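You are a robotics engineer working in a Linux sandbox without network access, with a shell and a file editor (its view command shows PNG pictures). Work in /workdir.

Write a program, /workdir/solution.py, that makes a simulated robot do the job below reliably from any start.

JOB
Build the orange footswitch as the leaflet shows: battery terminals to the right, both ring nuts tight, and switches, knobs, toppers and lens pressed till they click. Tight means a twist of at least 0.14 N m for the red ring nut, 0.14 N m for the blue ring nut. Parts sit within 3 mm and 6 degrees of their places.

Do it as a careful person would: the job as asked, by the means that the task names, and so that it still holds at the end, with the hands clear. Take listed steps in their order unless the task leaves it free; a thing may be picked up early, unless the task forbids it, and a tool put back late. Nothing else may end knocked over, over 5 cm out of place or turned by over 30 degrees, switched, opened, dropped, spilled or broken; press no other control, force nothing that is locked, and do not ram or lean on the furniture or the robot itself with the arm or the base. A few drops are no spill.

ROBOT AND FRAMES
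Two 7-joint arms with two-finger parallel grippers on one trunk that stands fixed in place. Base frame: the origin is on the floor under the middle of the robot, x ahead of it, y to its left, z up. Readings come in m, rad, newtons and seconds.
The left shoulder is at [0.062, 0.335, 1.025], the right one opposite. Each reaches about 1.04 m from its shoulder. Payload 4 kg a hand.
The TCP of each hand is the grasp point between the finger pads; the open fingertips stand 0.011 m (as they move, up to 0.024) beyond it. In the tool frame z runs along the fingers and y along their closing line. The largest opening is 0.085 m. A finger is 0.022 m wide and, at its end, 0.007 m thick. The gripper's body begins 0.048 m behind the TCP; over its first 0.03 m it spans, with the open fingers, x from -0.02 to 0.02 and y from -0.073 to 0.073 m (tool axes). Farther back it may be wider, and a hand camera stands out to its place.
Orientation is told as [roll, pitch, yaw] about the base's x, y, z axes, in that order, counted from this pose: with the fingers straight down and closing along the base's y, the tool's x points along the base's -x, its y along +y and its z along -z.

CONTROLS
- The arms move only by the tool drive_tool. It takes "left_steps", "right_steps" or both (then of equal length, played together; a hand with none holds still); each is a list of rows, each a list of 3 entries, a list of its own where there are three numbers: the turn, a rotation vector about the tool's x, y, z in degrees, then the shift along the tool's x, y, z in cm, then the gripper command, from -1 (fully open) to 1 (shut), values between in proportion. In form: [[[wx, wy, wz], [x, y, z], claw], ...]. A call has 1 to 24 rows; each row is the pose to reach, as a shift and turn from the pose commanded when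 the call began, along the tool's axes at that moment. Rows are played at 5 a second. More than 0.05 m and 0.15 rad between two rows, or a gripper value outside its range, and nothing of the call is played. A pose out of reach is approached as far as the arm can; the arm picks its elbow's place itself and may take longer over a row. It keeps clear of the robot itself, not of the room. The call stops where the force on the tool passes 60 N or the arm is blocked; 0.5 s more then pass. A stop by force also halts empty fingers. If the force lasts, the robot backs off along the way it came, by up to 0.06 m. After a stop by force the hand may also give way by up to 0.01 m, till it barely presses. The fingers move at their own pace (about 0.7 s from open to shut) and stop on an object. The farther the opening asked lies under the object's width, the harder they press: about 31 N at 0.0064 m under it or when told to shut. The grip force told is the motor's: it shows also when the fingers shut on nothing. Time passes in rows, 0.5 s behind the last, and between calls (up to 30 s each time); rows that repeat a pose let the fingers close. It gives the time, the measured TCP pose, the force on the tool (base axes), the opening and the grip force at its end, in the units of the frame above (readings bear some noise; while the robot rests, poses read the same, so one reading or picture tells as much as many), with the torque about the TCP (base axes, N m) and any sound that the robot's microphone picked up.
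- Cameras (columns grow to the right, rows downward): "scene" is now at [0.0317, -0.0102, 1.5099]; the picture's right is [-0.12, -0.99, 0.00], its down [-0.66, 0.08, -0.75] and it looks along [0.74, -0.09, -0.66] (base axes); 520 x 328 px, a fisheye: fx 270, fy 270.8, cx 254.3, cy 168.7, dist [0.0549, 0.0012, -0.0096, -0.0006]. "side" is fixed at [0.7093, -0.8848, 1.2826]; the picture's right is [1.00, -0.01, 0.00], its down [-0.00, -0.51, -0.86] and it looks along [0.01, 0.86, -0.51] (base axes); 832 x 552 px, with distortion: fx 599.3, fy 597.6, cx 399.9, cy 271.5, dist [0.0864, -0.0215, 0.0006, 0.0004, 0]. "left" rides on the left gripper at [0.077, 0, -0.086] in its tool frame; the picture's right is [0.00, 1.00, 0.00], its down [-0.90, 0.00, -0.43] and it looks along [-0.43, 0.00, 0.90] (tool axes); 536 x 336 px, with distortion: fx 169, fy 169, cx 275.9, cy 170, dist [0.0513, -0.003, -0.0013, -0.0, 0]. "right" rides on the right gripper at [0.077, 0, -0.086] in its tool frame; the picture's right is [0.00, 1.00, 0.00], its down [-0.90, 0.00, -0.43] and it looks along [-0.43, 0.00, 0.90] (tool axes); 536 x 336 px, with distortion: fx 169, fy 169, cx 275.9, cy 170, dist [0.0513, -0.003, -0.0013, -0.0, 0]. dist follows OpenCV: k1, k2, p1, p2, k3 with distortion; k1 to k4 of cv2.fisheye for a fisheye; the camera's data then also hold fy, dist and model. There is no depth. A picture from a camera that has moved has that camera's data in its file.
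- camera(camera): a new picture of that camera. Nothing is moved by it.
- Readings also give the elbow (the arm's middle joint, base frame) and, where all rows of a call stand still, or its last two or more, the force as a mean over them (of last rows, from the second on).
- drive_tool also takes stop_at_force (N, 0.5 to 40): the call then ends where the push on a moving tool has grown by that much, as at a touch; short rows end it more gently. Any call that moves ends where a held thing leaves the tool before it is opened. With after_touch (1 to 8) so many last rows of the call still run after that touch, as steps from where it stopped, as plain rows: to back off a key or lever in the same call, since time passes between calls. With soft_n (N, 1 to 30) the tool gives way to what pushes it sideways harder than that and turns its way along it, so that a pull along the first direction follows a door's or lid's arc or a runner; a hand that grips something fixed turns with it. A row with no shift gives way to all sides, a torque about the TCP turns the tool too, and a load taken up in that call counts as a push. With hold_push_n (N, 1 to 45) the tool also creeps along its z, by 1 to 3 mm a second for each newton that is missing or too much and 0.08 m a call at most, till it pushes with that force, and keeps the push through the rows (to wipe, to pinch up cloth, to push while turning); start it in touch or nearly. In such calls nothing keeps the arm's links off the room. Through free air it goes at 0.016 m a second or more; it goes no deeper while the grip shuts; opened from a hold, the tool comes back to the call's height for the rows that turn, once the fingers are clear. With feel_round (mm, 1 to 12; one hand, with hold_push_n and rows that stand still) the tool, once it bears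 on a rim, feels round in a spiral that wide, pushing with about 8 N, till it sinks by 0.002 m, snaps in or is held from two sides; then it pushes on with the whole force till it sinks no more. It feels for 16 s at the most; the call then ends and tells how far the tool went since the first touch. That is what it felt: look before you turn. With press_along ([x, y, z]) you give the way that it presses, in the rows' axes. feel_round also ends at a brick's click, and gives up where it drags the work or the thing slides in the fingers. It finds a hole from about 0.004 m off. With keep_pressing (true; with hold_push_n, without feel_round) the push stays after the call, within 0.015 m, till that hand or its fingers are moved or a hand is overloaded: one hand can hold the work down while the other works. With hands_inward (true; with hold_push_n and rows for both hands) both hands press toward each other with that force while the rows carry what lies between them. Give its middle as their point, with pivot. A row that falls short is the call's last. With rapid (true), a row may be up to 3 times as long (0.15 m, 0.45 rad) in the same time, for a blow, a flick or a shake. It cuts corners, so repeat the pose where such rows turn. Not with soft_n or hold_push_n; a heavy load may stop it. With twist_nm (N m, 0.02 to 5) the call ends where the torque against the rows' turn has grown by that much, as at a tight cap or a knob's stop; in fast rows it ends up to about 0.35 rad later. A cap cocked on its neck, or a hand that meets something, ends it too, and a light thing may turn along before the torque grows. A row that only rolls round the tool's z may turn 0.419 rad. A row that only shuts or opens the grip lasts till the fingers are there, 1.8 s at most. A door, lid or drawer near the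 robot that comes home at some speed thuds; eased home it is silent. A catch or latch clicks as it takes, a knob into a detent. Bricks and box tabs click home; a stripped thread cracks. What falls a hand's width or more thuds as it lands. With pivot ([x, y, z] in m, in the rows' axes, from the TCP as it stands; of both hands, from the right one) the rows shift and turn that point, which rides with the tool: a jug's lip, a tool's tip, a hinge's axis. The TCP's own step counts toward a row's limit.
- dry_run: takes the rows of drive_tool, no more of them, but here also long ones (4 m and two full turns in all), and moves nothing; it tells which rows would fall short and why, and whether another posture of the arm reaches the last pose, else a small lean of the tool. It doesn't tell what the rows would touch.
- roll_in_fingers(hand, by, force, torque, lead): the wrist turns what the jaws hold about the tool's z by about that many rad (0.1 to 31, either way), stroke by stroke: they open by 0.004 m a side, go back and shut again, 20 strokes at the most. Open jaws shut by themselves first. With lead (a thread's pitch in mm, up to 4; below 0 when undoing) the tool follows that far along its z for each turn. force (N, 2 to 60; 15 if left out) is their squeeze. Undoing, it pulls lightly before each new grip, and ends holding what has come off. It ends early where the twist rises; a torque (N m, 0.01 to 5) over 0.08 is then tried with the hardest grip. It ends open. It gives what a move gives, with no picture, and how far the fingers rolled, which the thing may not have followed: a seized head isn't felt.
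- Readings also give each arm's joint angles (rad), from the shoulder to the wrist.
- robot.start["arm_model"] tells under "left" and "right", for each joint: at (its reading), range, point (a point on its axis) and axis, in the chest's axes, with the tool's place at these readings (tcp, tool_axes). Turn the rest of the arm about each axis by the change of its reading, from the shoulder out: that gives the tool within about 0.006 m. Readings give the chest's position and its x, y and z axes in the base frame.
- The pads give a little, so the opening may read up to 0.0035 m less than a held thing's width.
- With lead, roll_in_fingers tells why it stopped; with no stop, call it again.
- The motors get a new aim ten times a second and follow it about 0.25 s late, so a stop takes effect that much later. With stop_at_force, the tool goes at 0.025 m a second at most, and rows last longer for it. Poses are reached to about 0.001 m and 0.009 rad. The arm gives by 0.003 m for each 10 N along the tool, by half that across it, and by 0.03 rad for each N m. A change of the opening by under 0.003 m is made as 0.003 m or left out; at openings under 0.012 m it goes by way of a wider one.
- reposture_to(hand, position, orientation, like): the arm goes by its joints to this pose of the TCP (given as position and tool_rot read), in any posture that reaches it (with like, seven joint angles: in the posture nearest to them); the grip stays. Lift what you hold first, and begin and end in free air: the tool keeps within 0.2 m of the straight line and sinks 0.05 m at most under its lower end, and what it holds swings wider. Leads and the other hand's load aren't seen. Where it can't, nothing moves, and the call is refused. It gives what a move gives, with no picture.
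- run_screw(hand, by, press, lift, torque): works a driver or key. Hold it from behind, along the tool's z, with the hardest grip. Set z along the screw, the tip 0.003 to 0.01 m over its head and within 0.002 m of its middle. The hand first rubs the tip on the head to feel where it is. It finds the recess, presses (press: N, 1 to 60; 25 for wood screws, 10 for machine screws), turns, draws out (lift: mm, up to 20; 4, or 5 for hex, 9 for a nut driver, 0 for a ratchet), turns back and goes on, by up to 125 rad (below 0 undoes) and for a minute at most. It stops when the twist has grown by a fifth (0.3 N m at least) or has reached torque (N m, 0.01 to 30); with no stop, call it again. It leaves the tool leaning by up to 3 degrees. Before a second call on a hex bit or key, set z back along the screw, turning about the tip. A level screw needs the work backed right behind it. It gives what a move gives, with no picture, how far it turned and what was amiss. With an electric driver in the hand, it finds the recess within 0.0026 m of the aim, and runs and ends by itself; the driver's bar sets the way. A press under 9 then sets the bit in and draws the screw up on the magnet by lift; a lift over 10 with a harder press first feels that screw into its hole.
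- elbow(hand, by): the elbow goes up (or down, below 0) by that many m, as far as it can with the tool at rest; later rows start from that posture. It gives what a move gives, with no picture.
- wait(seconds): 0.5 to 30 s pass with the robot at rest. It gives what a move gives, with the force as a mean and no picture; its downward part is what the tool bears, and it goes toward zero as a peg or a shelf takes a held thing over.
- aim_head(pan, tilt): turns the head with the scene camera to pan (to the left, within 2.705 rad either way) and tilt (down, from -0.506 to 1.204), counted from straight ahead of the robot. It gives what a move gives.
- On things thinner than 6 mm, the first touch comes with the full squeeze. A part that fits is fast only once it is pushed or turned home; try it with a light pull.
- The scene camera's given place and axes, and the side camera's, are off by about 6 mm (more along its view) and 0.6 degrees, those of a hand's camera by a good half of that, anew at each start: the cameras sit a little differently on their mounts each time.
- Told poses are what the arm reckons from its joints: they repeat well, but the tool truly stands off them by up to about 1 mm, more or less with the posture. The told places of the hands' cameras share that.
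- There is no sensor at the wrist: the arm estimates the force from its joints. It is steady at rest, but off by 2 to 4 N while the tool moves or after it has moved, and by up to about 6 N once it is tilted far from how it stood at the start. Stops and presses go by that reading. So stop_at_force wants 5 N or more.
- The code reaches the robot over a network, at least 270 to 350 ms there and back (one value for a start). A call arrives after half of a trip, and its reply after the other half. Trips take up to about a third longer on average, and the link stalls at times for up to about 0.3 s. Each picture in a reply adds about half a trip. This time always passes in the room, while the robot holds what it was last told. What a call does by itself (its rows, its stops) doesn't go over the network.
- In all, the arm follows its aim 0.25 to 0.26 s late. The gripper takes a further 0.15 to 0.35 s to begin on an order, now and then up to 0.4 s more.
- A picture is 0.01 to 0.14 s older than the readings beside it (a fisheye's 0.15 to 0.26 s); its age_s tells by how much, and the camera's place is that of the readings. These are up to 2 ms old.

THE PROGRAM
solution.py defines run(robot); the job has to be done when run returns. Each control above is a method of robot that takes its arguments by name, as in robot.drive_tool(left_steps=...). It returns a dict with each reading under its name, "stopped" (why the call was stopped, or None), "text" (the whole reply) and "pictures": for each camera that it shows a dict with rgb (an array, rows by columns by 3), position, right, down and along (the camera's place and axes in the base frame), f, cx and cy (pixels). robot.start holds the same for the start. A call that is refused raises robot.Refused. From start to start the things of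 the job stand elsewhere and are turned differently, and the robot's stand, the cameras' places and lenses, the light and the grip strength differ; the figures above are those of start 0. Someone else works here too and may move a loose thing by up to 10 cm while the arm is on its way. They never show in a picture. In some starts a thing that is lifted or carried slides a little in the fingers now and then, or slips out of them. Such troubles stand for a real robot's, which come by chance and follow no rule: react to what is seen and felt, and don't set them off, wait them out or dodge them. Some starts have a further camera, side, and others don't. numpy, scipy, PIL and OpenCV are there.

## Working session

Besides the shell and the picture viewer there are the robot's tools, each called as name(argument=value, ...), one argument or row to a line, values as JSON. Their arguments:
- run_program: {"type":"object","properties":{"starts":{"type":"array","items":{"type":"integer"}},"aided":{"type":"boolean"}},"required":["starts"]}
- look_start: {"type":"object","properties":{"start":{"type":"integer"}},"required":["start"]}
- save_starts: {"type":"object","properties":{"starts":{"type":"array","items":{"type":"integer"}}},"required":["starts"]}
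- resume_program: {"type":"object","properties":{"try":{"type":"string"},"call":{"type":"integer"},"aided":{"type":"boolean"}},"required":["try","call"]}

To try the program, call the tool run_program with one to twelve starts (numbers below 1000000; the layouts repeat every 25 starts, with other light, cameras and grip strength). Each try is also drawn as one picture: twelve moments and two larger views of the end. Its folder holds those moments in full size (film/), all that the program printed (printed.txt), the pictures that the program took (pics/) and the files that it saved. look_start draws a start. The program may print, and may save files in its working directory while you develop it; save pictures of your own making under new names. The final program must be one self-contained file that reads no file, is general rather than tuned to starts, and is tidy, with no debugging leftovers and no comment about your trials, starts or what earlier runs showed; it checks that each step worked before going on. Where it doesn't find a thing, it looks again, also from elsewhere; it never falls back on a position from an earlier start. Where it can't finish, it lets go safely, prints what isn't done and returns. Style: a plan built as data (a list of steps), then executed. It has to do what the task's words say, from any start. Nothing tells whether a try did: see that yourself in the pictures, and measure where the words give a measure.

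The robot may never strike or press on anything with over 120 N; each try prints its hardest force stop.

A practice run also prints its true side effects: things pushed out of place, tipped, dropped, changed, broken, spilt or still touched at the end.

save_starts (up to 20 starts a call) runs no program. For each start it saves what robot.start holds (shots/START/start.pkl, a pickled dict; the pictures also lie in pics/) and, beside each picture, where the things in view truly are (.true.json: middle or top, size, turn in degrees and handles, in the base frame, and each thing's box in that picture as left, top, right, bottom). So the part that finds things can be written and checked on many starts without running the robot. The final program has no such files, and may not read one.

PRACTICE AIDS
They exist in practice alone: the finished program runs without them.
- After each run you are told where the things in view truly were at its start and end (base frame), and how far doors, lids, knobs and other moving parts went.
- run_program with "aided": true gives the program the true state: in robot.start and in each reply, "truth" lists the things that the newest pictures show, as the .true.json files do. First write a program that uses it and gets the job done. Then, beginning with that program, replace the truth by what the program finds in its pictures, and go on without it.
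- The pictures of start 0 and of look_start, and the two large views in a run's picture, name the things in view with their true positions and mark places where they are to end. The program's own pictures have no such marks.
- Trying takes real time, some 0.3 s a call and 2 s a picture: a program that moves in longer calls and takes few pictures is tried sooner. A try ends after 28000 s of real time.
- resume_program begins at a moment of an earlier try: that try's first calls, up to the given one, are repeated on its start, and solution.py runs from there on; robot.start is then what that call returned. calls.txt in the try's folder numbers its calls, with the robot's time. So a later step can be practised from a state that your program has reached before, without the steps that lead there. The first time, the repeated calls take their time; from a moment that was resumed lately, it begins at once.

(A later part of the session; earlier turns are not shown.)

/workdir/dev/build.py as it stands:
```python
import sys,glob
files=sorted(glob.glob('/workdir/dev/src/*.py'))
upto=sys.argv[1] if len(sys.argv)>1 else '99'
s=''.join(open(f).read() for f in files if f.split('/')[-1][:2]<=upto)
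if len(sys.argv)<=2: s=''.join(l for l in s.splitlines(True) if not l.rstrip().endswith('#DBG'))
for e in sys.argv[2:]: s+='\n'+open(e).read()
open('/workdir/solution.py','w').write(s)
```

```bash
cd /workdir/dev; ls; wc -l src/*; cat t_dev.py; cat mk.sh sum.sh
```

```text
ML.pkl
MR.pkl
a.png
b.png
build.py
cal1.py
cal2.py
cal3.py
cal4.py
dbg1.py
det1.py
det2.py
det3.py
ds.py
ed.py
g1.py
g2.py
geo.py
kin.py
lf.py
lib0.py
lib1.py
look1.py
look2.py
look3.py
look4.py
look5.py
look6.py
m0.png
m1.png
m2.png
mk.sh
mont.py
nv.py
old
p1.txt
p2.txt
pl1.py
pl2.py
q.py
side1.py
src
sum.sh
t_dev.py
t_survey.py
truth.py
truth.txt
tune1.py
tune2.py
tune3.py
tune4.py
vt.py
x_r.pkl
  103 src/10_base.py
   97 src/15_shapes.py
  331 src/20_vision.py
  279 src/25_scene.py
  214 src/30_arm.py
  159 src/40_planner.py
   40 src/50_plan.py
  209 src/60_bench.py
  128 src/70_porter.py
  194 src/80_builder.py
   12 src/90_main.py
 1766 total


import pickle,time,traceback,os,zlib
DEBUG=True
np.set_printoptions(suppress=True,linewidth=200,precision=4)
_out=print
def print(*a,file_='log.txt',**k):
    _out(*a,**k,file=open(file_,'a'))
def brief(P,tool=False):
    if tool:
        e=Rotation.from_matrix(P[:3,:3]@FINGERS_DOWN).as_euler('ZYX',degrees=True).round().astype(int)
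        return f'({P[0,3]:.3f},{P[1,3]:.3f},{P[2,3]:.3f}) {e[0]%360}/{e[1]}/{e[2]}'
    return f'({P[0,3]:.4f},{P[1,3]:.4f},{P[2,3]:.4f}) up {P[2,:3].round(2)} yaw {np.degrees(heading(P[:3,0])):.0f}'
PICS=[]
TRUTH=[None]
def NOTE(tag,view,thing,P,free):
    if TRUTH[0] and tag=='held':
        W=view.tool@P;k=thing.kind;c=apply(W,np.array([k.corners.min(0),k.corners.max(0)]).mean(0))
        t=min(TRUTH[0],key=lambda t:np.linalg.norm(t['centre']-c))
        print('   truth',t['name'],((c-t['centre'])/MM).round(1),'tilt',t['tilt'],round(np.degrees(angle(W[:3,2],EZ)),1),'yaw',t['yaw'],round(np.degrees(heading(W[:3,0])),1))
    pickle.dump((tag,view.n,getattr(thing,'name',None) or ('lid' if thing is LID else 'plate'),P,np.packbits(free)),open('notes.pkl','ab'))
def TRUE(thing,P):
    if TRUTH[0] and P is not None:
        k=thing.kind;c=apply(P,np.array([k.corners.min(0),k.corners.max(0)]).mean(0))
        t=min([t for t in TRUTH[0] if t['name'].split()[-1]==thing.name.split()[-1]] or TRUTH[0],key=lambda t:np.linalg.norm(t['centre']-c))
        print('   TRUE',t['name'],((c-t['centre'])/MM).round(1),'tilt',t['tilt'],round(np.degrees(angle(P[:3,2],EZ)),1),'yaw',t['yaw'],round(np.degrees(heading(P[:3,0])),1),t.get('foot_top_z'))
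_look=Arm.look
def look(self):
    v=_look(self);v.n=len(PICS)
    PICS.append(1);pickle.dump((self.link.robot.last,self.hand,v.width,self.camera.mount,self.camera.board),open('views.pkl','ab'))
    print('  view',v.n,self.hand,brief(v.tool,True),file_='replies.txt');return v
Arm.look=look
def stream(p):
    f=open(p,'rb');o=[]
    while True:
        try:o.append(pickle.load(f))
        except EOFError:return o
class Proxy:
    def __init__(s,r,n=0): s.r,s.n,s.start,s.Refused=r,n,r.start,r.Refused
    def __getattr__(s,name):
        def f(**k):
            rep=getattr(s.r,name)(**k);s.n+=1
            if name=='camera': s.last=rep['pictures'][k['camera']];TRUTH[0]=rep.get('truth')
            o={a:(len(b) if 'steps' in a else np.round(b,3).tolist() if not isinstance(b,str) else b) for a,b in k.items()}
            h='left' if 'left_steps' in k or k.get('hand')=='left' else 'right'
            if name!='camera':
                ex=[l for l in rep['text'].split('\n') if not l.startswith(('clock','left_','right_','chest','head pan','left joints','right joints'))]
                _out(s.n,name.replace('drive_tool',''),*[f'{a}={b}' for a,b in o.items()],'|t',rep.get('clock'),*[(np.round(rep[h+'_'+q],4).tolist()) for q in('position','tool_rot','contact_force','wrist_torque','width','gripper_force')],*ex,file=open('replies.txt','a'))
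            if rep.get('stopped') and 'as much as was asked' not in rep['stopped'] or 'heard' in rep['text']: print('  call',s.n,(rep['stopped'] or '')[:110],re.findall('heard:.*',rep['text']))
            if 0: print('  call',s.n,rep['stopped'][:150].replace('the force on the tool changed by as much as was asked; the commanded pose now lies on the row\'s line, as far along as the tool got','TOUCH').replace('the force on the tool changed by as much as was asked','TOUCH')[:90])
            return rep
        return f
def save(b,i,n):
    sc=b.scene
    if sc is None: return
    pickle.dump(dict(n=n,rd={k:v for k,v in b.link.readings.items() if k not in('pictures','truth')},arms=[dict(bias=a.bias,aim=a.aim,opening=a.opening,plate=a.plate,parked=a.parked,mount=a.camera.mount,board=a.camera.board) for a in b.arms],
        plate=sc.plate,ground=zlib.compress(pickle.dumps(sc.ground.cells),1),cloth=zlib.compress(pickle.dumps(sc.cloth.cells),1),
        things=[(t.pose,t.mounted,[v.n for v in t.views]) for t in b.things]),open(f'state{i}.pkl','wb'))
def restore(b,folder,i,copy=True):
    d=pickle.load(open(f'{folder}/state{i}.pkl','rb'));pics=stream(f'{folder}/views.pkl')
    for a,s in zip(b.arms,d['arms']):
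        a.bias,a.aim,a.opening,a.plate,a.parked,a.camera.mount,a.camera.board=[s[k] for k in('bias','aim','opening','plate','parked','mount','board')]
    b.scene=Scene(d['plate'],b.things);b.scene.ground=Relief(pickle.loads(zlib.decompress(d['ground'])));b.scene.cloth=Relief(pickle.loads(zlib.decompress(d['cloth'])))
    V={}
    for t,(P,m,vs) in zip(b.things,d['things']):
        for n in vs:
            if n not in V:
                p=pics[n];V[n]=View(p[0],b.arms[HANDS.index(p[1])].camera,p[2]);V[n].n=len(PICS);PICS.append(1)
                if copy: pickle.dump(p,open('views.pkl','ab'))
        t.pose,t.mounted,t.views=P,m,[V[n] for n in vs]
    return d
def extra(b,plan): pass
def is_start(b,s):
    return np.allclose(pickle.load(open(f'/workdir/shots/{s}/start.pkl','rb'))['left_position'],b.link.robot.r.start['left_position'],atol=1e-3)
def hook(b,plan,i):
    if i==0: print(os.getcwd(),[k for k in b.link.robot.r.start if not k.startswith(('left','right'))])
    if i==8 and is_start(b,5):
        for st in plan[7:9]:
            arm=b.arm_for(st);foot=apply(arm.plate,st.place-THREAD*EZ);yaw=np.pi+heading(foot-arm.shoulder)+1
            T=b.fingertips_at(arm,foot+2.5*MM*EZ,yaw,0.024);b.travel(arm,shifted(T,0.03*EZ),0.034);arm.touch(T,10)
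            def rep(*a):
                arm.look();print('EXP',*a,[(t['yaw'],t['foot_top_z']) for t in TRUTH[0] or [] if t['name']==st.thing.name],'tool yaw',round(np.degrees(arm.read('tool_rot')[2]),1),arm.read('wrist_torque'))
            rep('start')
            if st is plan[7]:
                for by,tq in[(-.6,.1),(-.6,.14),(-.6,.2),(-.6,.3),(3,.1),(1,.14),(1,.2),(1,.25),(1,.35),(1,.5),(1,.7),(1,1.)]:
                    r=b.link.call('roll_in_fingers',hand=arm.hand,by=by,force=15,torque=tq);arm.aim=arm.tool;arm.grip(.034)
                    rep(by,tq,r['fingers rolled'],r['stopped']);arm.go(T)
            else:
                arm.grip(0);A=arm.aim;rep('shut')
                for d in list(range(-1,-13,-1))+[-15,-20,-10,-5,0,3,6,10,15,25]:
                    arm.play([pose(A[:3,3],turn(d*DEG*EZ)@A[:3,:3])]*4);rep(d)
                arm.grip(.034)
            arm.rise(.03)
        return True
def run(robot):
    plan=make_plan();things=[s.thing for s in plan];R=Proxy(robot);first=0;t0=time.time()
    try:
        if RESUME:
            folder,first='/workdir/runs/'+RESUME[0],RESUME[1]
            d=pickle.load(open(f'{folder}/state{first}.pkl','rb'));R.start={**d['rd'],**robot.start};R.n=d['n']
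            b=Builder(R,things);restore(b,folder,first)
        else:
            b=Builder(R,things)
            try: b.get_ready()
            except Setback as e: print('Setback',e)
        for i in range(first,UPTO):
            save(b,i,R.n);print('=====',i,things[i].name,'call',R.n,'clock',b.link.readings.get('clock'),'real',round(time.time()-t0),'cpu',round(time.process_time()))
            if not b.carry_out(plan[i]): _out('FAILED at',i,things[i].name);break
            if hook(b,plan,i): break
        else:
            save(b,UPTO,R.n);extra(b,plan);_out('done')
        b.withdraw();print('===== end call',R.n,'clock',b.link.readings.get('clock'),'real',round(time.time()-t0),'cpu',round(time.process_time()))
        _out(*[l[:90] for l in open('log.txt') if l.startswith('Setback')][:6],sep='')
    except Exception:
        print(traceback.format_exc());_out(traceback.format_exc()[-400:])
#!/bin/bash
# mk.sh UPTO [folder step]
cd /workdir/dev; python3 build.py 89 t_dev.py
if [ -n "$2" ]; then echo "RESUME=('$2',$3)" >> ../solution.py; python3 -c "import pickle;print('call',pickle.load(open('/workdir/runs/$2/state$3.pkl','rb'))['n'])"; else echo "RESUME=None" >> ../solution.py; fi
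echo "UPTO=$1" >> ../solution.py; python3 -m pyflakes ../solution.py 2>/dev/null | head; python3 -c "import ast;ast.parse(open('/workdir/solution.py').read())"
#!/bin/bash
# sum.sh RUNPREFIX : the unusual events of each try
for d in /workdir/runs/$1*; do echo "## $(basename $d) $(grep '===== end' $d/log.txt | cut -c10-)"; grep -a "=====\|^hover\|^mounted\|^examine\|^rim\|Setb\|wrong\|^seek\|^thumb\|^  call\|^in hand\|Error\|^nut" $d/log.txt | awk '/=====/{st=$2} /^hover/&&$2<0.5{printf "%s:h%s ",st,$2} /^examine/{v=($4+0>0&&$4+0<1.3&&$3+0>=2)?$4:($5+0<1.3&&$4+0>=2?$5:$6); if(v<0.62)printf "%s:e%s ",st,v} /^mounted/&&$3<0.6{printf "%s:M%s/%s ",st,$2,$3} /^rim/{printf "%s:rim ",st} /^thumb.*(True|False)/{printf "%s:thumb%s ",st,$3} /^seek/{printf "%s:seek ",st} /Setb|wrong|Error/{printf "\n   %s:%s ",st,substr($0,1,140)} /^  call/&&!/snap|torque asked|it sank/{printf "\n   %s:%s ",st,substr($0,1,140)} END{print ""}'; done
```

```bash
cd /workdir/dev; cat src/10_base.py src/15_shapes.py
```

```text
import collections
import functools
import itertools
import re

import cv2
import numpy as np
from scipy.optimize import linear_sum_assignment, linprog
from scipy.spatial import ConvexHull
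from scipy.spatial.transform import Rotation

# ------------------------------------------------------------------ geometry

MM = 0.001
DEG = np.pi / 180
EX, EY, EZ = np.eye(3)
HANDS = ("left", "right")


def unit(v):
    return np.asarray(v, float) / (np.linalg.norm(v, axis=-1, keepdims=True) + 1e-12)


def turn(w):
    """Rotation matrix of a rotation vector."""
    return cv2.Rodrigues(np.asarray(w, float))[0]


def turn_of(R):
    return Rotation.from_matrix(R).as_rotvec()


def angle(a, b):
    return float(np.arccos(np.clip(unit(a) @ unit(b), -1, 1)))


def wrap(a, period=2 * np.pi):
    return (a + period / 2) % period - period / 2


def swing(a, b):
    """Rotation vector of the shortest turn from direction a to direction b."""
    axis = np.cross(a, b)
    if np.linalg.norm(axis) < 1e-9:
        axis = np.cross(a, EX if abs(unit(a)[0]) < 0.9 else EY)
    return unit(axis) * angle(a, b)


def pose(p=(0, 0, 0), R=None):
    T = np.eye(4)
    T[:3, 3] = p
    if R is not None:
        T[:3, :3] = R
    return T


def inv(T):
    return pose(-T[:3, :3].T @ T[:3, 3], T[:3, :3].T)


def apply(T, X):
    return np.asarray(X) @ T[:3, :3].T + T[:3, 3]


def shifted(T, d):
    return pose(T[:3, 3] + d, T[:3, :3])


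def nudged(T, x):
    """T shifted by x[:3] and turned about its own origin by x[3:6], both in the outer frame."""
    return pose(T[:3, 3] + x[:3], turn(x[3:6]) @ T[:3, :3])


def spun(a):
    return pose(R=turn(a * EZ))


def heading(v):
    return float(np.arctan2(v[1], v[0]))


def box(x, y, z):
    """Corners of a box; each side is a length or a (from, to) pair, in mm."""
    spans = [s if np.ndim(s) else (-s / 2, s / 2) for s in (x, y, z)]
    return np.array(list(itertools.product(*spans)), float) * MM


def barrel(*rings, at=(0, 0), sides=24):
    """Corners of a body of revolution about z; each ring is (diameter, height), in mm."""
    a = np.arange(sides) * 2 * np.pi / sides
    return np.vstack([np.c_[at[0] + d / 2 * np.cos(a), at[1] + d / 2 * np.sin(a), np.full(sides, z)]
                      for d, z in rings]) * MM


def skin(corners, spacing):
    """Points on the surface of a convex body, about `spacing` apart."""
    points = [corners]
    for a, b, c in corners[ConvexHull(corners).simplices]:
        n = int(np.ceil(np.linalg.norm([b - a, c - a, c - b], axis=1).max() / spacing * 1.5))
        u, v = np.array([(i, j) for i in range(n + 1) for j in range(n + 1 - i)]).T[..., None] / n
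        points.append(a + u * (b - a) + v * (c - a))
    points = np.vstack(points)
    return points[np.unique(np.round(points / spacing), axis=0, return_index=True)[1]]


# ------------------------------------------------------------------ the shapes of things (mm)

class Piece:
    """A convex piece of a thing. It has a colour, or is known by its fine detail ("busy"), or is neither."""

    def __init__(self, corners, colour=None, bore=0):
        self.corners, self.colour, self.bore = corners, colour, bore


class Kind:
    """A rigid shape, upright as it goes into the footswitch, with its origin `middle` over its foot.

    It looks the same after each of `spins` turns about its z. `rests` are the ways it can lie, each
    given by the direction in it that then points up. It counts as upright unless
    another rest scores better by `steady`. Some things are supplied on a `stand`.
    """

    def __init__(self, pieces, middle=0.0, spins=1, rests=(EZ,), steady=0.02, stand=()):
        self.middle, self.spins, self.steady = middle * MM, spins, steady
        self.rests = [unit(up) for up in rests]
        self.stand = [corners - self.middle * EZ for corners in stand]
        self.pieces = [Piece(p.corners - self.middle * EZ, p.colour, p.bore) for p in pieces]
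        self.colour = pieces[0].colour
        self.corners = np.vstack([p.corners for p in self.pieces])
        self.radius = np.linalg.norm(self.corners, axis=1).max()
        self.bores = [[barrel((p.bore, z / MM)) for z in (p.corners[:, 2].min(), p.corners[:, 2].max())]
                      if p.bore else [] for p in self.pieces]

    def skin(self):
        return np.vstack([skin(p.corners, max(2 * MM, self.radius / 25)) for p in self.pieces])

    def apart(self, P, Q):
        """The angle between two poses of the shape, leaving out the turns that make no difference."""
        M = P[:3, :3].T @ Q[:3, :3]
        spin = np.arctan2(M[1, 0] - M[0, 1], M[0, 0] + M[1, 1])
        return np.hypot(angle(M[:, 2], EZ), wrap(spin, 2 * np.pi / self.spins))

    def lowest(self, R):
        return (self.corners @ R[2]).min()


def leaning(degrees):
    return np.array([np.sin(degrees * DEG), 0, np.cos(degrees * DEG)])


def spot(diameter, z, at=(0, 0)):
    return barrel((diameter, z), (diameter, z + 0.05), at=at, sides=12)


def switch(colour):
    return Kind([Piece(box(20.5, 20.5, (0, 18.5)), colour), Piece(box(20.5, 20.5, (18.5, 20.5))),
                 Piece(barrel((11.5, 20.5), (11.5, 35), sides=12), "busy"),
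                 Piece(barrel((9, 35), (9, 50), sides=12), "busy")], 10.25, 4, (EZ, EX))


def nut(colour):
    return Kind([Piece(barrel((23.7, 0), (23.7, 8)), colour, bore=12)], 4, 24, (EZ, EX))


def topper(colour):
    return Kind([Piece(barrel((21.6, 8), (21.6, 10.5), (20, 11.5)), colour), Piece(barrel((20, 0), (20, 8)), colour),
                 Piece(spot(11, -0.05), "recess")], 6, 24, (EZ, -EZ, leaning(80)))


SHAFTS = [(-28, 8), (0, 8), (28, 8)]
BUSHINGS = {"red": (-68, 0), "blue": (68, 0)}
LED = (0, -14)

BATTERY = Kind([Piece(np.vstack([box((-24.3, 21.4), 26, (1, 15)), box((-23, 20.5), 23.5, (0, 16.4))]), "green"),
                Piece(box((9.3, 21.4), 25.6, (16.4, 16.45)), "cap"), Piece(box((21.4, 24.5), 19, (5, 12)))],
               8.5, 1, (EZ, -EZ, EY, -EY, EX))
CARD = Kind([Piece(box(86, 44, (0, 1.6)), "green"), Piece(barrel((5.5, 1.6), (5.5, 27), at=LED, sides=8))]
            + [Piece(barrel((16, 1.6), (16, 13), at=at, sides=12), "busy") for at in SHAFTS]
            + [Piece(barrel((6, 13), (6, 32), at=at, sides=8)) for at in SHAFTS], 0.8,
            stand=[box((x - 4, x + 4), 57, (-8, 0)) for x in (-20, 20)])
COVER = Kind([Piece(np.vstack([box(185, 56.6, (0, 36)), box(182, 53.6, (38.2, 38.3)), box(179, 50.6, (38.9, 39))]), "orange"),
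              Piece(spot(6.5, 39, LED), "hole")]
             + [Piece(spot(7.5, 39, at), "hole") for at in SHAFTS]
             + [Piece(spot(13, 39, at), "hole") for at in BUSHINGS.values()], 19.5, 1, (EZ, EY, -EY, -EZ), 0.1)
LID = Kind(COVER.pieces[:1])
WASHER = Kind([Piece(barrel((27, 0), (27, 2)), "white", bore=13)], 1, 24, stand=[box(8, 32, (-8, 0))])
KNOB = Kind([Piece(barrel((19, 0), (19, 16), (17, 18)), "dark"), Piece(barrel((13.4, 18), (13.4, 18.05)), "cap")],
            9, 24, (EZ, -EZ, EX))
LENS = Kind([Piece(barrel((11.8, 0), (12.6, 9), (11, 11), (7, 12.4), (2, 13)), "yellow")],
            6.3, 24, (EZ, EX, leaning(117)))
PLATE = Kind([Piece(box((x - 14, x + 14), 28, (4, 21)), colour) for colour, (x, _) in BUSHINGS.items()])

# Fixed things around the plate, in its frame: x to the right, y away from the robot, z over the board.
TABLE_DROP, STAND_HEIGHT = 12 * MM, 8 * MM
BOARD = box((-405, 400), (-148, 132), (-12, 0))
FIXTURES = ([box(206, 72, (0, 3))] + [piece.corners for piece in PLATE.pieces]
            + [box(sorted((76 * side, 115 * side)), 96, (0, 9)) for side in (1, -1)]
            + [box(sorted((12 * side, 27 * side)), 33, (0, 13)) for side in (1, -1)]
            + [barrel((8, 0), (8, 31 if y < 0 else 24), at=(x, y), sides=8) for x in (-36, 36) for y in (-14.5, 14.5)])
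```

```bash
cd /workdir/dev; cat src/20_vision.py
```

```text
# ------------------------------------------------------------------ the gripper

_LOOK = np.arcsin(0.4303)
MOUNT = pose([0.077, 0, -0.0864], np.array([[0, 1, 0], [-np.cos(_LOOK), 0, -np.sin(_LOOK)],
                                            [-np.sin(_LOOK), 0, np.cos(_LOOK)]]).T)
WIDEST = 0.085


def tip_depth(width):
    """How far the fingertips stand beyond the TCP at this opening."""
    return np.sqrt(0.05715 ** 2 - (width / 2 - 0.0055) ** 2) - 0.0329


def finger_bodies(width):
    """Convex bodies that enclose the two fingers and the palm, in the tool frame."""
    w, tip = width / 2 / MM, tip_depth(width) / MM
    one = [box(22, (w, w + 7.5), (tip - 38, tip)),
           box(16, (w, w + 15), (tip - 45, tip - 12)),
           np.vstack([box(36, (w + 1, w + 22), (tip - 52, tip - 37)), box(39, (6, 22), (-85, -75)),
                      box(28, (w + 20, w + 32), (tip - 62, tip - 45)), box(28, (30, 64), (-95, -65))])]
    return one + [b * [1, -1, 1] for b in one] + [box(40, 76, (-95, -48))]


def pads(width):
    """The two finger pads as a shape in the tool frame; only their inner edges and tips show clearly."""
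    w, tip = width / 2 / MM + 0.1, tip_depth(width) / MM + 0.9
    a = np.radians([0, 30, 60, 90])
    corner = np.c_[5.7 + 5.3 * np.cos(a), tip - 5.3 + 5.3 * np.sin(a)]
    x, z = np.vstack([[[11, tip - 25]], corner, corner[::-1] * [-1, 1], [[-11, tip - 25]]]).T
    kind = Kind([Piece(np.vstack([np.c_[x, np.full(10, side * y), z] for y in (w, w + 6)]) * MM, "finger")
                 for side in (1, -1)])

    def clear(P):
        x, y, z = (P / MM).T
        return (z > tip - 24) & ((abs(y) < w + 0.01) & (x < 10.9) | (z > tip - 5.4) & (x > 5.6))

    return kind, clear


# ------------------------------------------------------------------ pictures

BENCH_HEIGHT = 0.757
BOARD_COLOUR = np.array([0.90, 0.73, 0.55])
# Hue from, hue to (degrees) and least saturation, once the board has been balanced to BOARD_COLOUR.
HUES = {"red": (-25, 16, 0.36), "orange": (13, 28, 0.55), "yellow": (38, 65, 0.52),
        "green": (62, 160, 0.17), "teal": (160, 198, 0.25), "blue": (196, 325, 0.24)}
DETAILS = {"cap", "hole", "busy", "recess"}


def ramp(x, at, width):
    return np.clip((x - at) / width + 0.5, 0, 1)


def likeness(rgb, colour):
    """How well each pixel fits the named colour, from 0 to 1."""
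    hsv = cv2.cvtColor(np.asarray(rgb, np.float32).reshape(1, -1, 3), cv2.COLOR_RGB2HSV)
    hue, sat, val = np.moveaxis(hsv.reshape(rgb.shape), -1, 0)
    if colour == "dark":
        return ramp(-val, -0.39, 0.16) * ramp(-sat * val, -0.17, 0.06)
    if colour in ("finger", "hole"):
        return ramp(-val, -0.55, 0.45)
    if colour in ("white", "cap"):
        return ramp(-sat, -0.24, 0.14) * ramp(val, 0.55, 0.2)
    low, high, least = HUES[colour]
    # Shaded sides take on the board's tint: blue turns a dull purple, red turns brown.
    if colour == "blue":
        least = np.interp(hue, (235, 260), (least, 0.11))
    if colour == "red":
        high, least = np.interp(val, (0.3, 0.5), (21, high)), np.interp(wrap(hue, 360), (14, 19), (least, 0.58))
    off = np.abs(wrap(hue - (low + high) / 2, 360))
    return ramp(-off, -(high - low) / 2, 6) * ramp(sat, least, 0.14) * ramp(val, 0.07, 0.06)


def fill(image, points, value):
    """Paints the convex hull of the points."""
    hull = cv2.convexHull(np.clip(points, -4000, 4000).astype(np.float32))
    cv2.fillConvexPoly(image, np.round(hull * 8).astype(np.int32), value, shift=3)
    return image


def disc(radius):
    return cv2.getStructuringElement(cv2.MORPH_ELLIPSE, (2 * radius + 1,) * 2)


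class Camera:
    """What is known of a hand camera: its true place on the tool and how it renders the board."""

    def __init__(self):
        self.mount, self.board = MOUNT, BOARD_COLOUR * 0.85


class View:
    """A picture of a hand camera, freed of lens distortion and balanced on the board's colour."""

    def __init__(self, picture, camera, width):
        self.camera, self.width = camera, width
        self.focal = np.array([picture["f"], picture.get("fy", picture["f"])])
        self.centre = np.array([picture["cx"], picture["cy"]])
        axes = np.array([picture["right"], picture["down"], picture["along"]]).T
        self.tool = pose(picture["position"], turn(turn_of(axes))) @ inv(MOUNT)
        raw = np.asarray(picture["rgb"], np.float32) / 255
        self.size = np.array(raw.shape[1::-1])
        K = np.vstack([np.c_[np.diag(self.focal), self.centre], EZ])
        source = cv2.initUndistortRectifyMap(K, np.array(picture.get("dist", np.zeros(5)), float), None, K,
                                             tuple(self.size.tolist()), cv2.CV_32FC2)[0]
        raw = np.clip(cv2.remap(raw, source, None, cv2.INTER_CUBIC, borderMode=cv2.BORDER_REPLICATE), 0, 1)
        self.framed = ((source > 2) & (source < self.size - 3)).all(-1)
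        self.free = self.framed & ~self.paint(finger_bodies(width), inv(camera.mount), 3)
        self.balance(raw)
        self.rgb = (raw * (BOARD_COLOUR / camera.board)).astype(np.float32)
        self.maps = {}

    @property
    def eye(self):
        return self.tool @ self.camera.mount

    def balance(self, raw):
        hue, sat, val = np.moveaxis(cv2.cvtColor(raw, cv2.COLOR_RGB2HSV), -1, 0)
        rows, cols = np.mgrid[2:self.size[1]:4, 2:self.size[0]:4].reshape(2, -1)
        x = self.on_level(np.c_[cols, rows], BENCH_HEIGHT)[:, 0]
        tan = ((hue > 18) & (hue < 48) & (sat > 0.2) & (sat < 0.55) & (val > 0.25) & self.free)[rows, cols]
        colours = raw[rows, cols][tan & (x > 0.55) & (x < 0.83)]
        if len(colours) > 150:
            unclipped = colours[colours[:, 0] < 0.98]
            tints = unclipped if len(unclipped) > 60 else colours
            self.camera.board = np.median(tints / tints[:, 1:2], 0) * np.percentile(colours[:, 1], 60)

    def pixels(self, C):
        """Pixels of points given in the camera's frame."""
        return C[..., :2] / np.maximum(C[..., 2:], 0.004) * self.focal + self.centre

    def project(self, X):
        return self.pixels(apply(inv(self.eye), X))

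    def on_level(self, uv, z):
        eye = self.eye
        rays = np.c_[(uv - self.centre) / self.focal, np.ones(len(uv))] @ eye[:3, :3].T
        return eye[:3, 3] + rays * ((z - eye[2, 3]) / np.minimum(rays[:, 2], -1e-3))[:, None]

    def at(self, image, uv):
        """The image's values at these pixels; zero outside it."""
        inside = ((uv > -0.5) & (uv < self.size - 0.5)).all(-1)
        cols, rows = np.moveaxis(np.round(np.where(inside[..., None], uv, 0)).astype(int), -1, 0)
        return image[rows, cols] * inside

    def paint(self, bodies, place, grow):
        """Mask of convex bodies whose frame has this place in the camera's frame."""
        mask = np.zeros(self.size[::-1], np.uint8)
        for corners in bodies:
            fill(mask, self.pixels(apply(place, corners)), 1)
        return cv2.dilate(mask, disc(grow)) > 0

    def map(self, colour):
        """Each pixel's likeness to a colour, to fine detail ("busy"), or to a dark recess in red or blue."""
        if colour not in self.maps:
            smooth = cv2.GaussianBlur(self.rgb, (0, 0), 0.6)
            if colour == "busy":
                level = np.log(smooth.max(-1) + 0.1)
                slope = np.hypot(cv2.Sobel(level, -1, 1, 0), cv2.Sobel(level, -1, 0, 1)) / 8
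                self.maps[colour] = ramp(cv2.blur(slope, (3, 3)), 0.05, 0.06)
            elif colour == "recess":
                coloured = np.maximum(self.map("red"), self.map("blue"))
                level = smooth.max(-1) * coloured
                filled = cv2.morphologyEx(level, cv2.MORPH_CLOSE, disc(6))
                self.maps[colour] = cv2.dilate(ramp(1 - level / (filled + 0.02), 0.14, 0.16), disc(1)) * coloured
            else:
                self.maps[colour] = likeness(smooth, colour)
        return self.maps[colour]

    def sample(self, uv):
        return cv2.remap(self.rgb, uv.astype(np.float32), None, cv2.INTER_LINEAR, borderMode=cv2.BORDER_REPLICATE)


# ------------------------------------------------------------------ matching shapes to pictures

class Sight:
    """How a shape should appear in a view. `place` is its pose in the camera's frame.

    Only the pixels in `free` count, and only the points of the shape that `clear` accepts.
    """

    def __init__(self, view, kind, place, free, clear=None):
        self.view, self.kind, self.place, self.free, self.clear = view, kind, place, free, clear
        self.colours = [None] + [{"recess": kind.colour, "busy": None, "hole": None}.get(p.colour, p.colour)
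                                 for p in kind.pieces]

    def pixels(self, P):
        return self.view.pixels(apply(self.place, P))

    def draw(self):
        """The window that holds the shape, its magnification, and the number of the piece at each place."""
        view, pieces = self.view, self.kind.pieces
        outlines = [self.pixels(p.corners) for p in pieces]
        margin = 2 + 0.005 * view.focal[0] / max(self.place[2, 3], 0.05)
        corners = np.vstack(outlines)
        low = np.clip(corners.min(0) - margin, 0, view.size - 2).astype(int)
        high = np.clip(corners.max(0) + margin, low + 2, view.size).astype(int)
        zoom = int(np.clip(150 // (high - low).max(), 1, 4))
        labels = np.zeros((high - low)[::-1] * zoom, np.uint8)
        eye = inv(self.place)[2, 3]

        def distance(n):
            z = pieces[n].corners[:, 2]
            return max(z.min() - eye, eye - z.max(), 0)

        def inset(uv):
            uv = (uv - low + 0.5) * zoom - 0.5
            outward = uv - uv.mean(0)
            return uv - 0.45 * outward / (np.linalg.norm(outward, axis=1, keepdims=True) + 1e-9)

        for n in sorted(range(len(pieces)), key=distance, reverse=True):
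            fill(labels, inset(outlines[n]), n + 1)
            if pieces[n].bore:
                near, far = (fill(np.zeros_like(labels), inset(self.pixels(ring)), 1) for ring in self.kind.bores[n])
                labels[(near & far) > 0] = 0
        return np.s_[low[1]:high[1], low[0]:high[0]], zoom, labels

    def tally(self):
        """Areas in pixels: where drawing and picture share the shape's colour, where either has it,
        where details are drawn, and where they are found."""
        window, _, labels = self.draw()
        free, own = self.free[window], self.kind.colour

        def share(chosen):
            image = cv2.LUT(labels, np.r_[chosen, np.zeros(256 - len(chosen))].astype(np.float32))
            return cv2.resize(image, free.shape[::-1], interpolation=cv2.INTER_AREA)

        drawn = cv2.GaussianBlur(share([c == own for c in self.colours]), (3, 3), 0.6) * free
        seen = self.view.map(own)[window] * free
        sums = np.array([(drawn * seen).sum(), (drawn ** 2 + seen ** 2 - drawn * seen).sum(), 0, 0])
        for detail in {p.colour for p in self.kind.pieces} & DETAILS:
            drawn = share([False] + [p.colour == detail for p in self.kind.pieces]) * free
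            sums[2:] += drawn.sum(), (drawn * self.view.map(detail)[window]).sum()
        return sums

    def rim(self, corners, spacing=1.5):
        """Points along the outline of a convex body, with their pixels and outward normals."""
        uv = self.pixels(corners)
        first = cv2.convexHull(uv.astype(np.float32), returnPoints=False)[:, 0]
        second = np.roll(first, -1)
        sides = uv[second] - uv[first]
        lengths = np.linalg.norm(sides, axis=1) + 1e-9
        ends = np.cumsum(np.minimum(lengths, 600))
        along = np.arange(spacing / 2, ends[-1], max(spacing, ends[-1] / 250))
        k = np.searchsorted(ends, along)
        t = 1 - (ends[k] - along) / np.minimum(lengths, 600)[k]
        P = corners[first[k]] + t[:, None] * (corners[second[k]] - corners[first[k]])
        return P, self.pixels(P), np.c_[sides[k, 1], -sides[k, 0]] / lengths[k, None]

    def borders(self):
        """Yields the visible borders of each colour: the colour, points, pixels, and normals out of it."""
        window, zoom, labels = self.draw()
        low, colours = np.array([window[1].start, window[0].start]), np.array(self.colours, object)

        def label(uv):
            cols, rows = np.clip(np.round((uv - low + 0.5) * zoom - 0.5), 0, np.array(labels.shape[::-1]) - 1).astype(int).T
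            return labels[rows, cols]

        for n, piece in enumerate(self.kind.pieces):
            for corners, sense in [(piece.corners, 1)] + [(ring, -1) for ring in self.kind.bores[n]]:
                P, uv, normal = self.rim(corners)
                normal = normal * sense
                inner, outer = label(uv - normal), label(uv + normal)
                keep = (inner == n + 1) & (colours[inner] != colours[outer]) & (apply(self.place, P)[:, 2] > 0.02)
                keep &= self.view.at(self.free, uv + 2 * normal) & self.view.at(self.free, uv - 2 * normal)
                if self.clear:
                    keep &= self.clear(P)
                if self.colours[n + 1] is None:
                    colour, normal, keep = self.kind.colour, -normal, keep & (colours[outer] == self.kind.colour)
                else:
                    colour = self.colours[n + 1]
                if keep.any():
                    yield colour, P[keep], uv[keep], normal[keep]

    def match(self, reach):
        """Seeks each border in the picture, up to `reach` pixels off.

        Returns a row of point, pixel and normal for each find, and how many points were tried.
        """
        steps = np.arange(-reach - 2.5, reach + 2.6, 0.5)
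        k = np.arange(5, len(steps) - 5)
        finds, tried = [np.zeros((0, 7))], 0
        for colour, P, uv, normal in self.borders():
            profile = self.view.sample(uv[:, None] + steps[:, None] * normal[:, None])
            sums = np.cumsum(np.c_[np.zeros(len(P)), likeness(profile, colour)], 1)
            drop = ((sums[:, k] - sums[:, k - 4]) - (sums[:, k + 5] - sums[:, k + 1])) / 4
            best = np.argmax(drop * (1 - 0.3 * (steps[k] / reach) ** 2), 1)
            rows, near = np.arange(len(P)), k[best][:, None] + np.arange(-3, 4)
            slope = ((profile[rows[:, None], near + 1] - profile[rows[:, None], near - 1]) ** 2).sum(-1)
            weight = slope ** 2 * np.array([0.2, 0.6, 1, 1, 1, 0.6, 0.2]) + 1e-12
            edge = uv + ((weight * steps[near]).sum(1) / weight.sum(1))[:, None] * normal
            finds.append(np.c_[P, edge, normal][(drop[rows, best] > 0.4) & self.view.at(self.free, edge)])
            tried += len(P)
        return np.vstack(finds), tried


def score(sights):
    """How well the pictures show the shape: about 0.9 for a match, 0 for nothing."""
    shared, either, detailed, found = sum(sight.tally() for sight in sights) + np.zeros(4)
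    return shared / (either + 10) + 0.2 * (found - 0.4 * detailed) / (detailed + 0.02 * either + 1)


def fit(sights, spread, reaches=(5, 3, 2), worth=np.inf):
    """Finds the numbers x for which the borders of sights(x) lie on the pictures' edges.

    `spread` tells how far each number may be from zero, and all edges together count as `worth`
    measurements at most. Returns x and the share of the borders that lies on an edge.
    """
    spread = np.asarray(spread, float)
    x, share = np.zeros(len(spread)), 0.0
    for reach in reaches:
        finds, tried = zip(*[sight.match(reach) for sight in sights(x)])
        if sum(map(len, finds)) < 8:
            return x, 0.0

        def misses(x):
            return np.concatenate([((sight.pixels(f[:, :3]) - f[:, 3:5]) * f[:, 5:]).sum(1)
                                   for sight, f in zip(sights(x), finds)])

        r = misses(x)
        J = np.stack([(misses(x + 1e-5 * e) - r) / 1e-5 for e in np.eye(len(x))], 1)
        step = np.zeros(len(x))
        for _ in range(6):
            weight = min(worth / len(r), 1) / (1 + ((r + J @ step) / (0.25 * reach)) ** 2)
            step = -np.linalg.solve(J.T @ (J * weight[:, None]) + np.diag(spread ** -2),
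                                    J.T @ (weight * r) + x / spread ** 2)
        x = x + step
        share = float((np.abs(r + J @ step) < 1.0).sum() / sum(tried))
    return x, share
```

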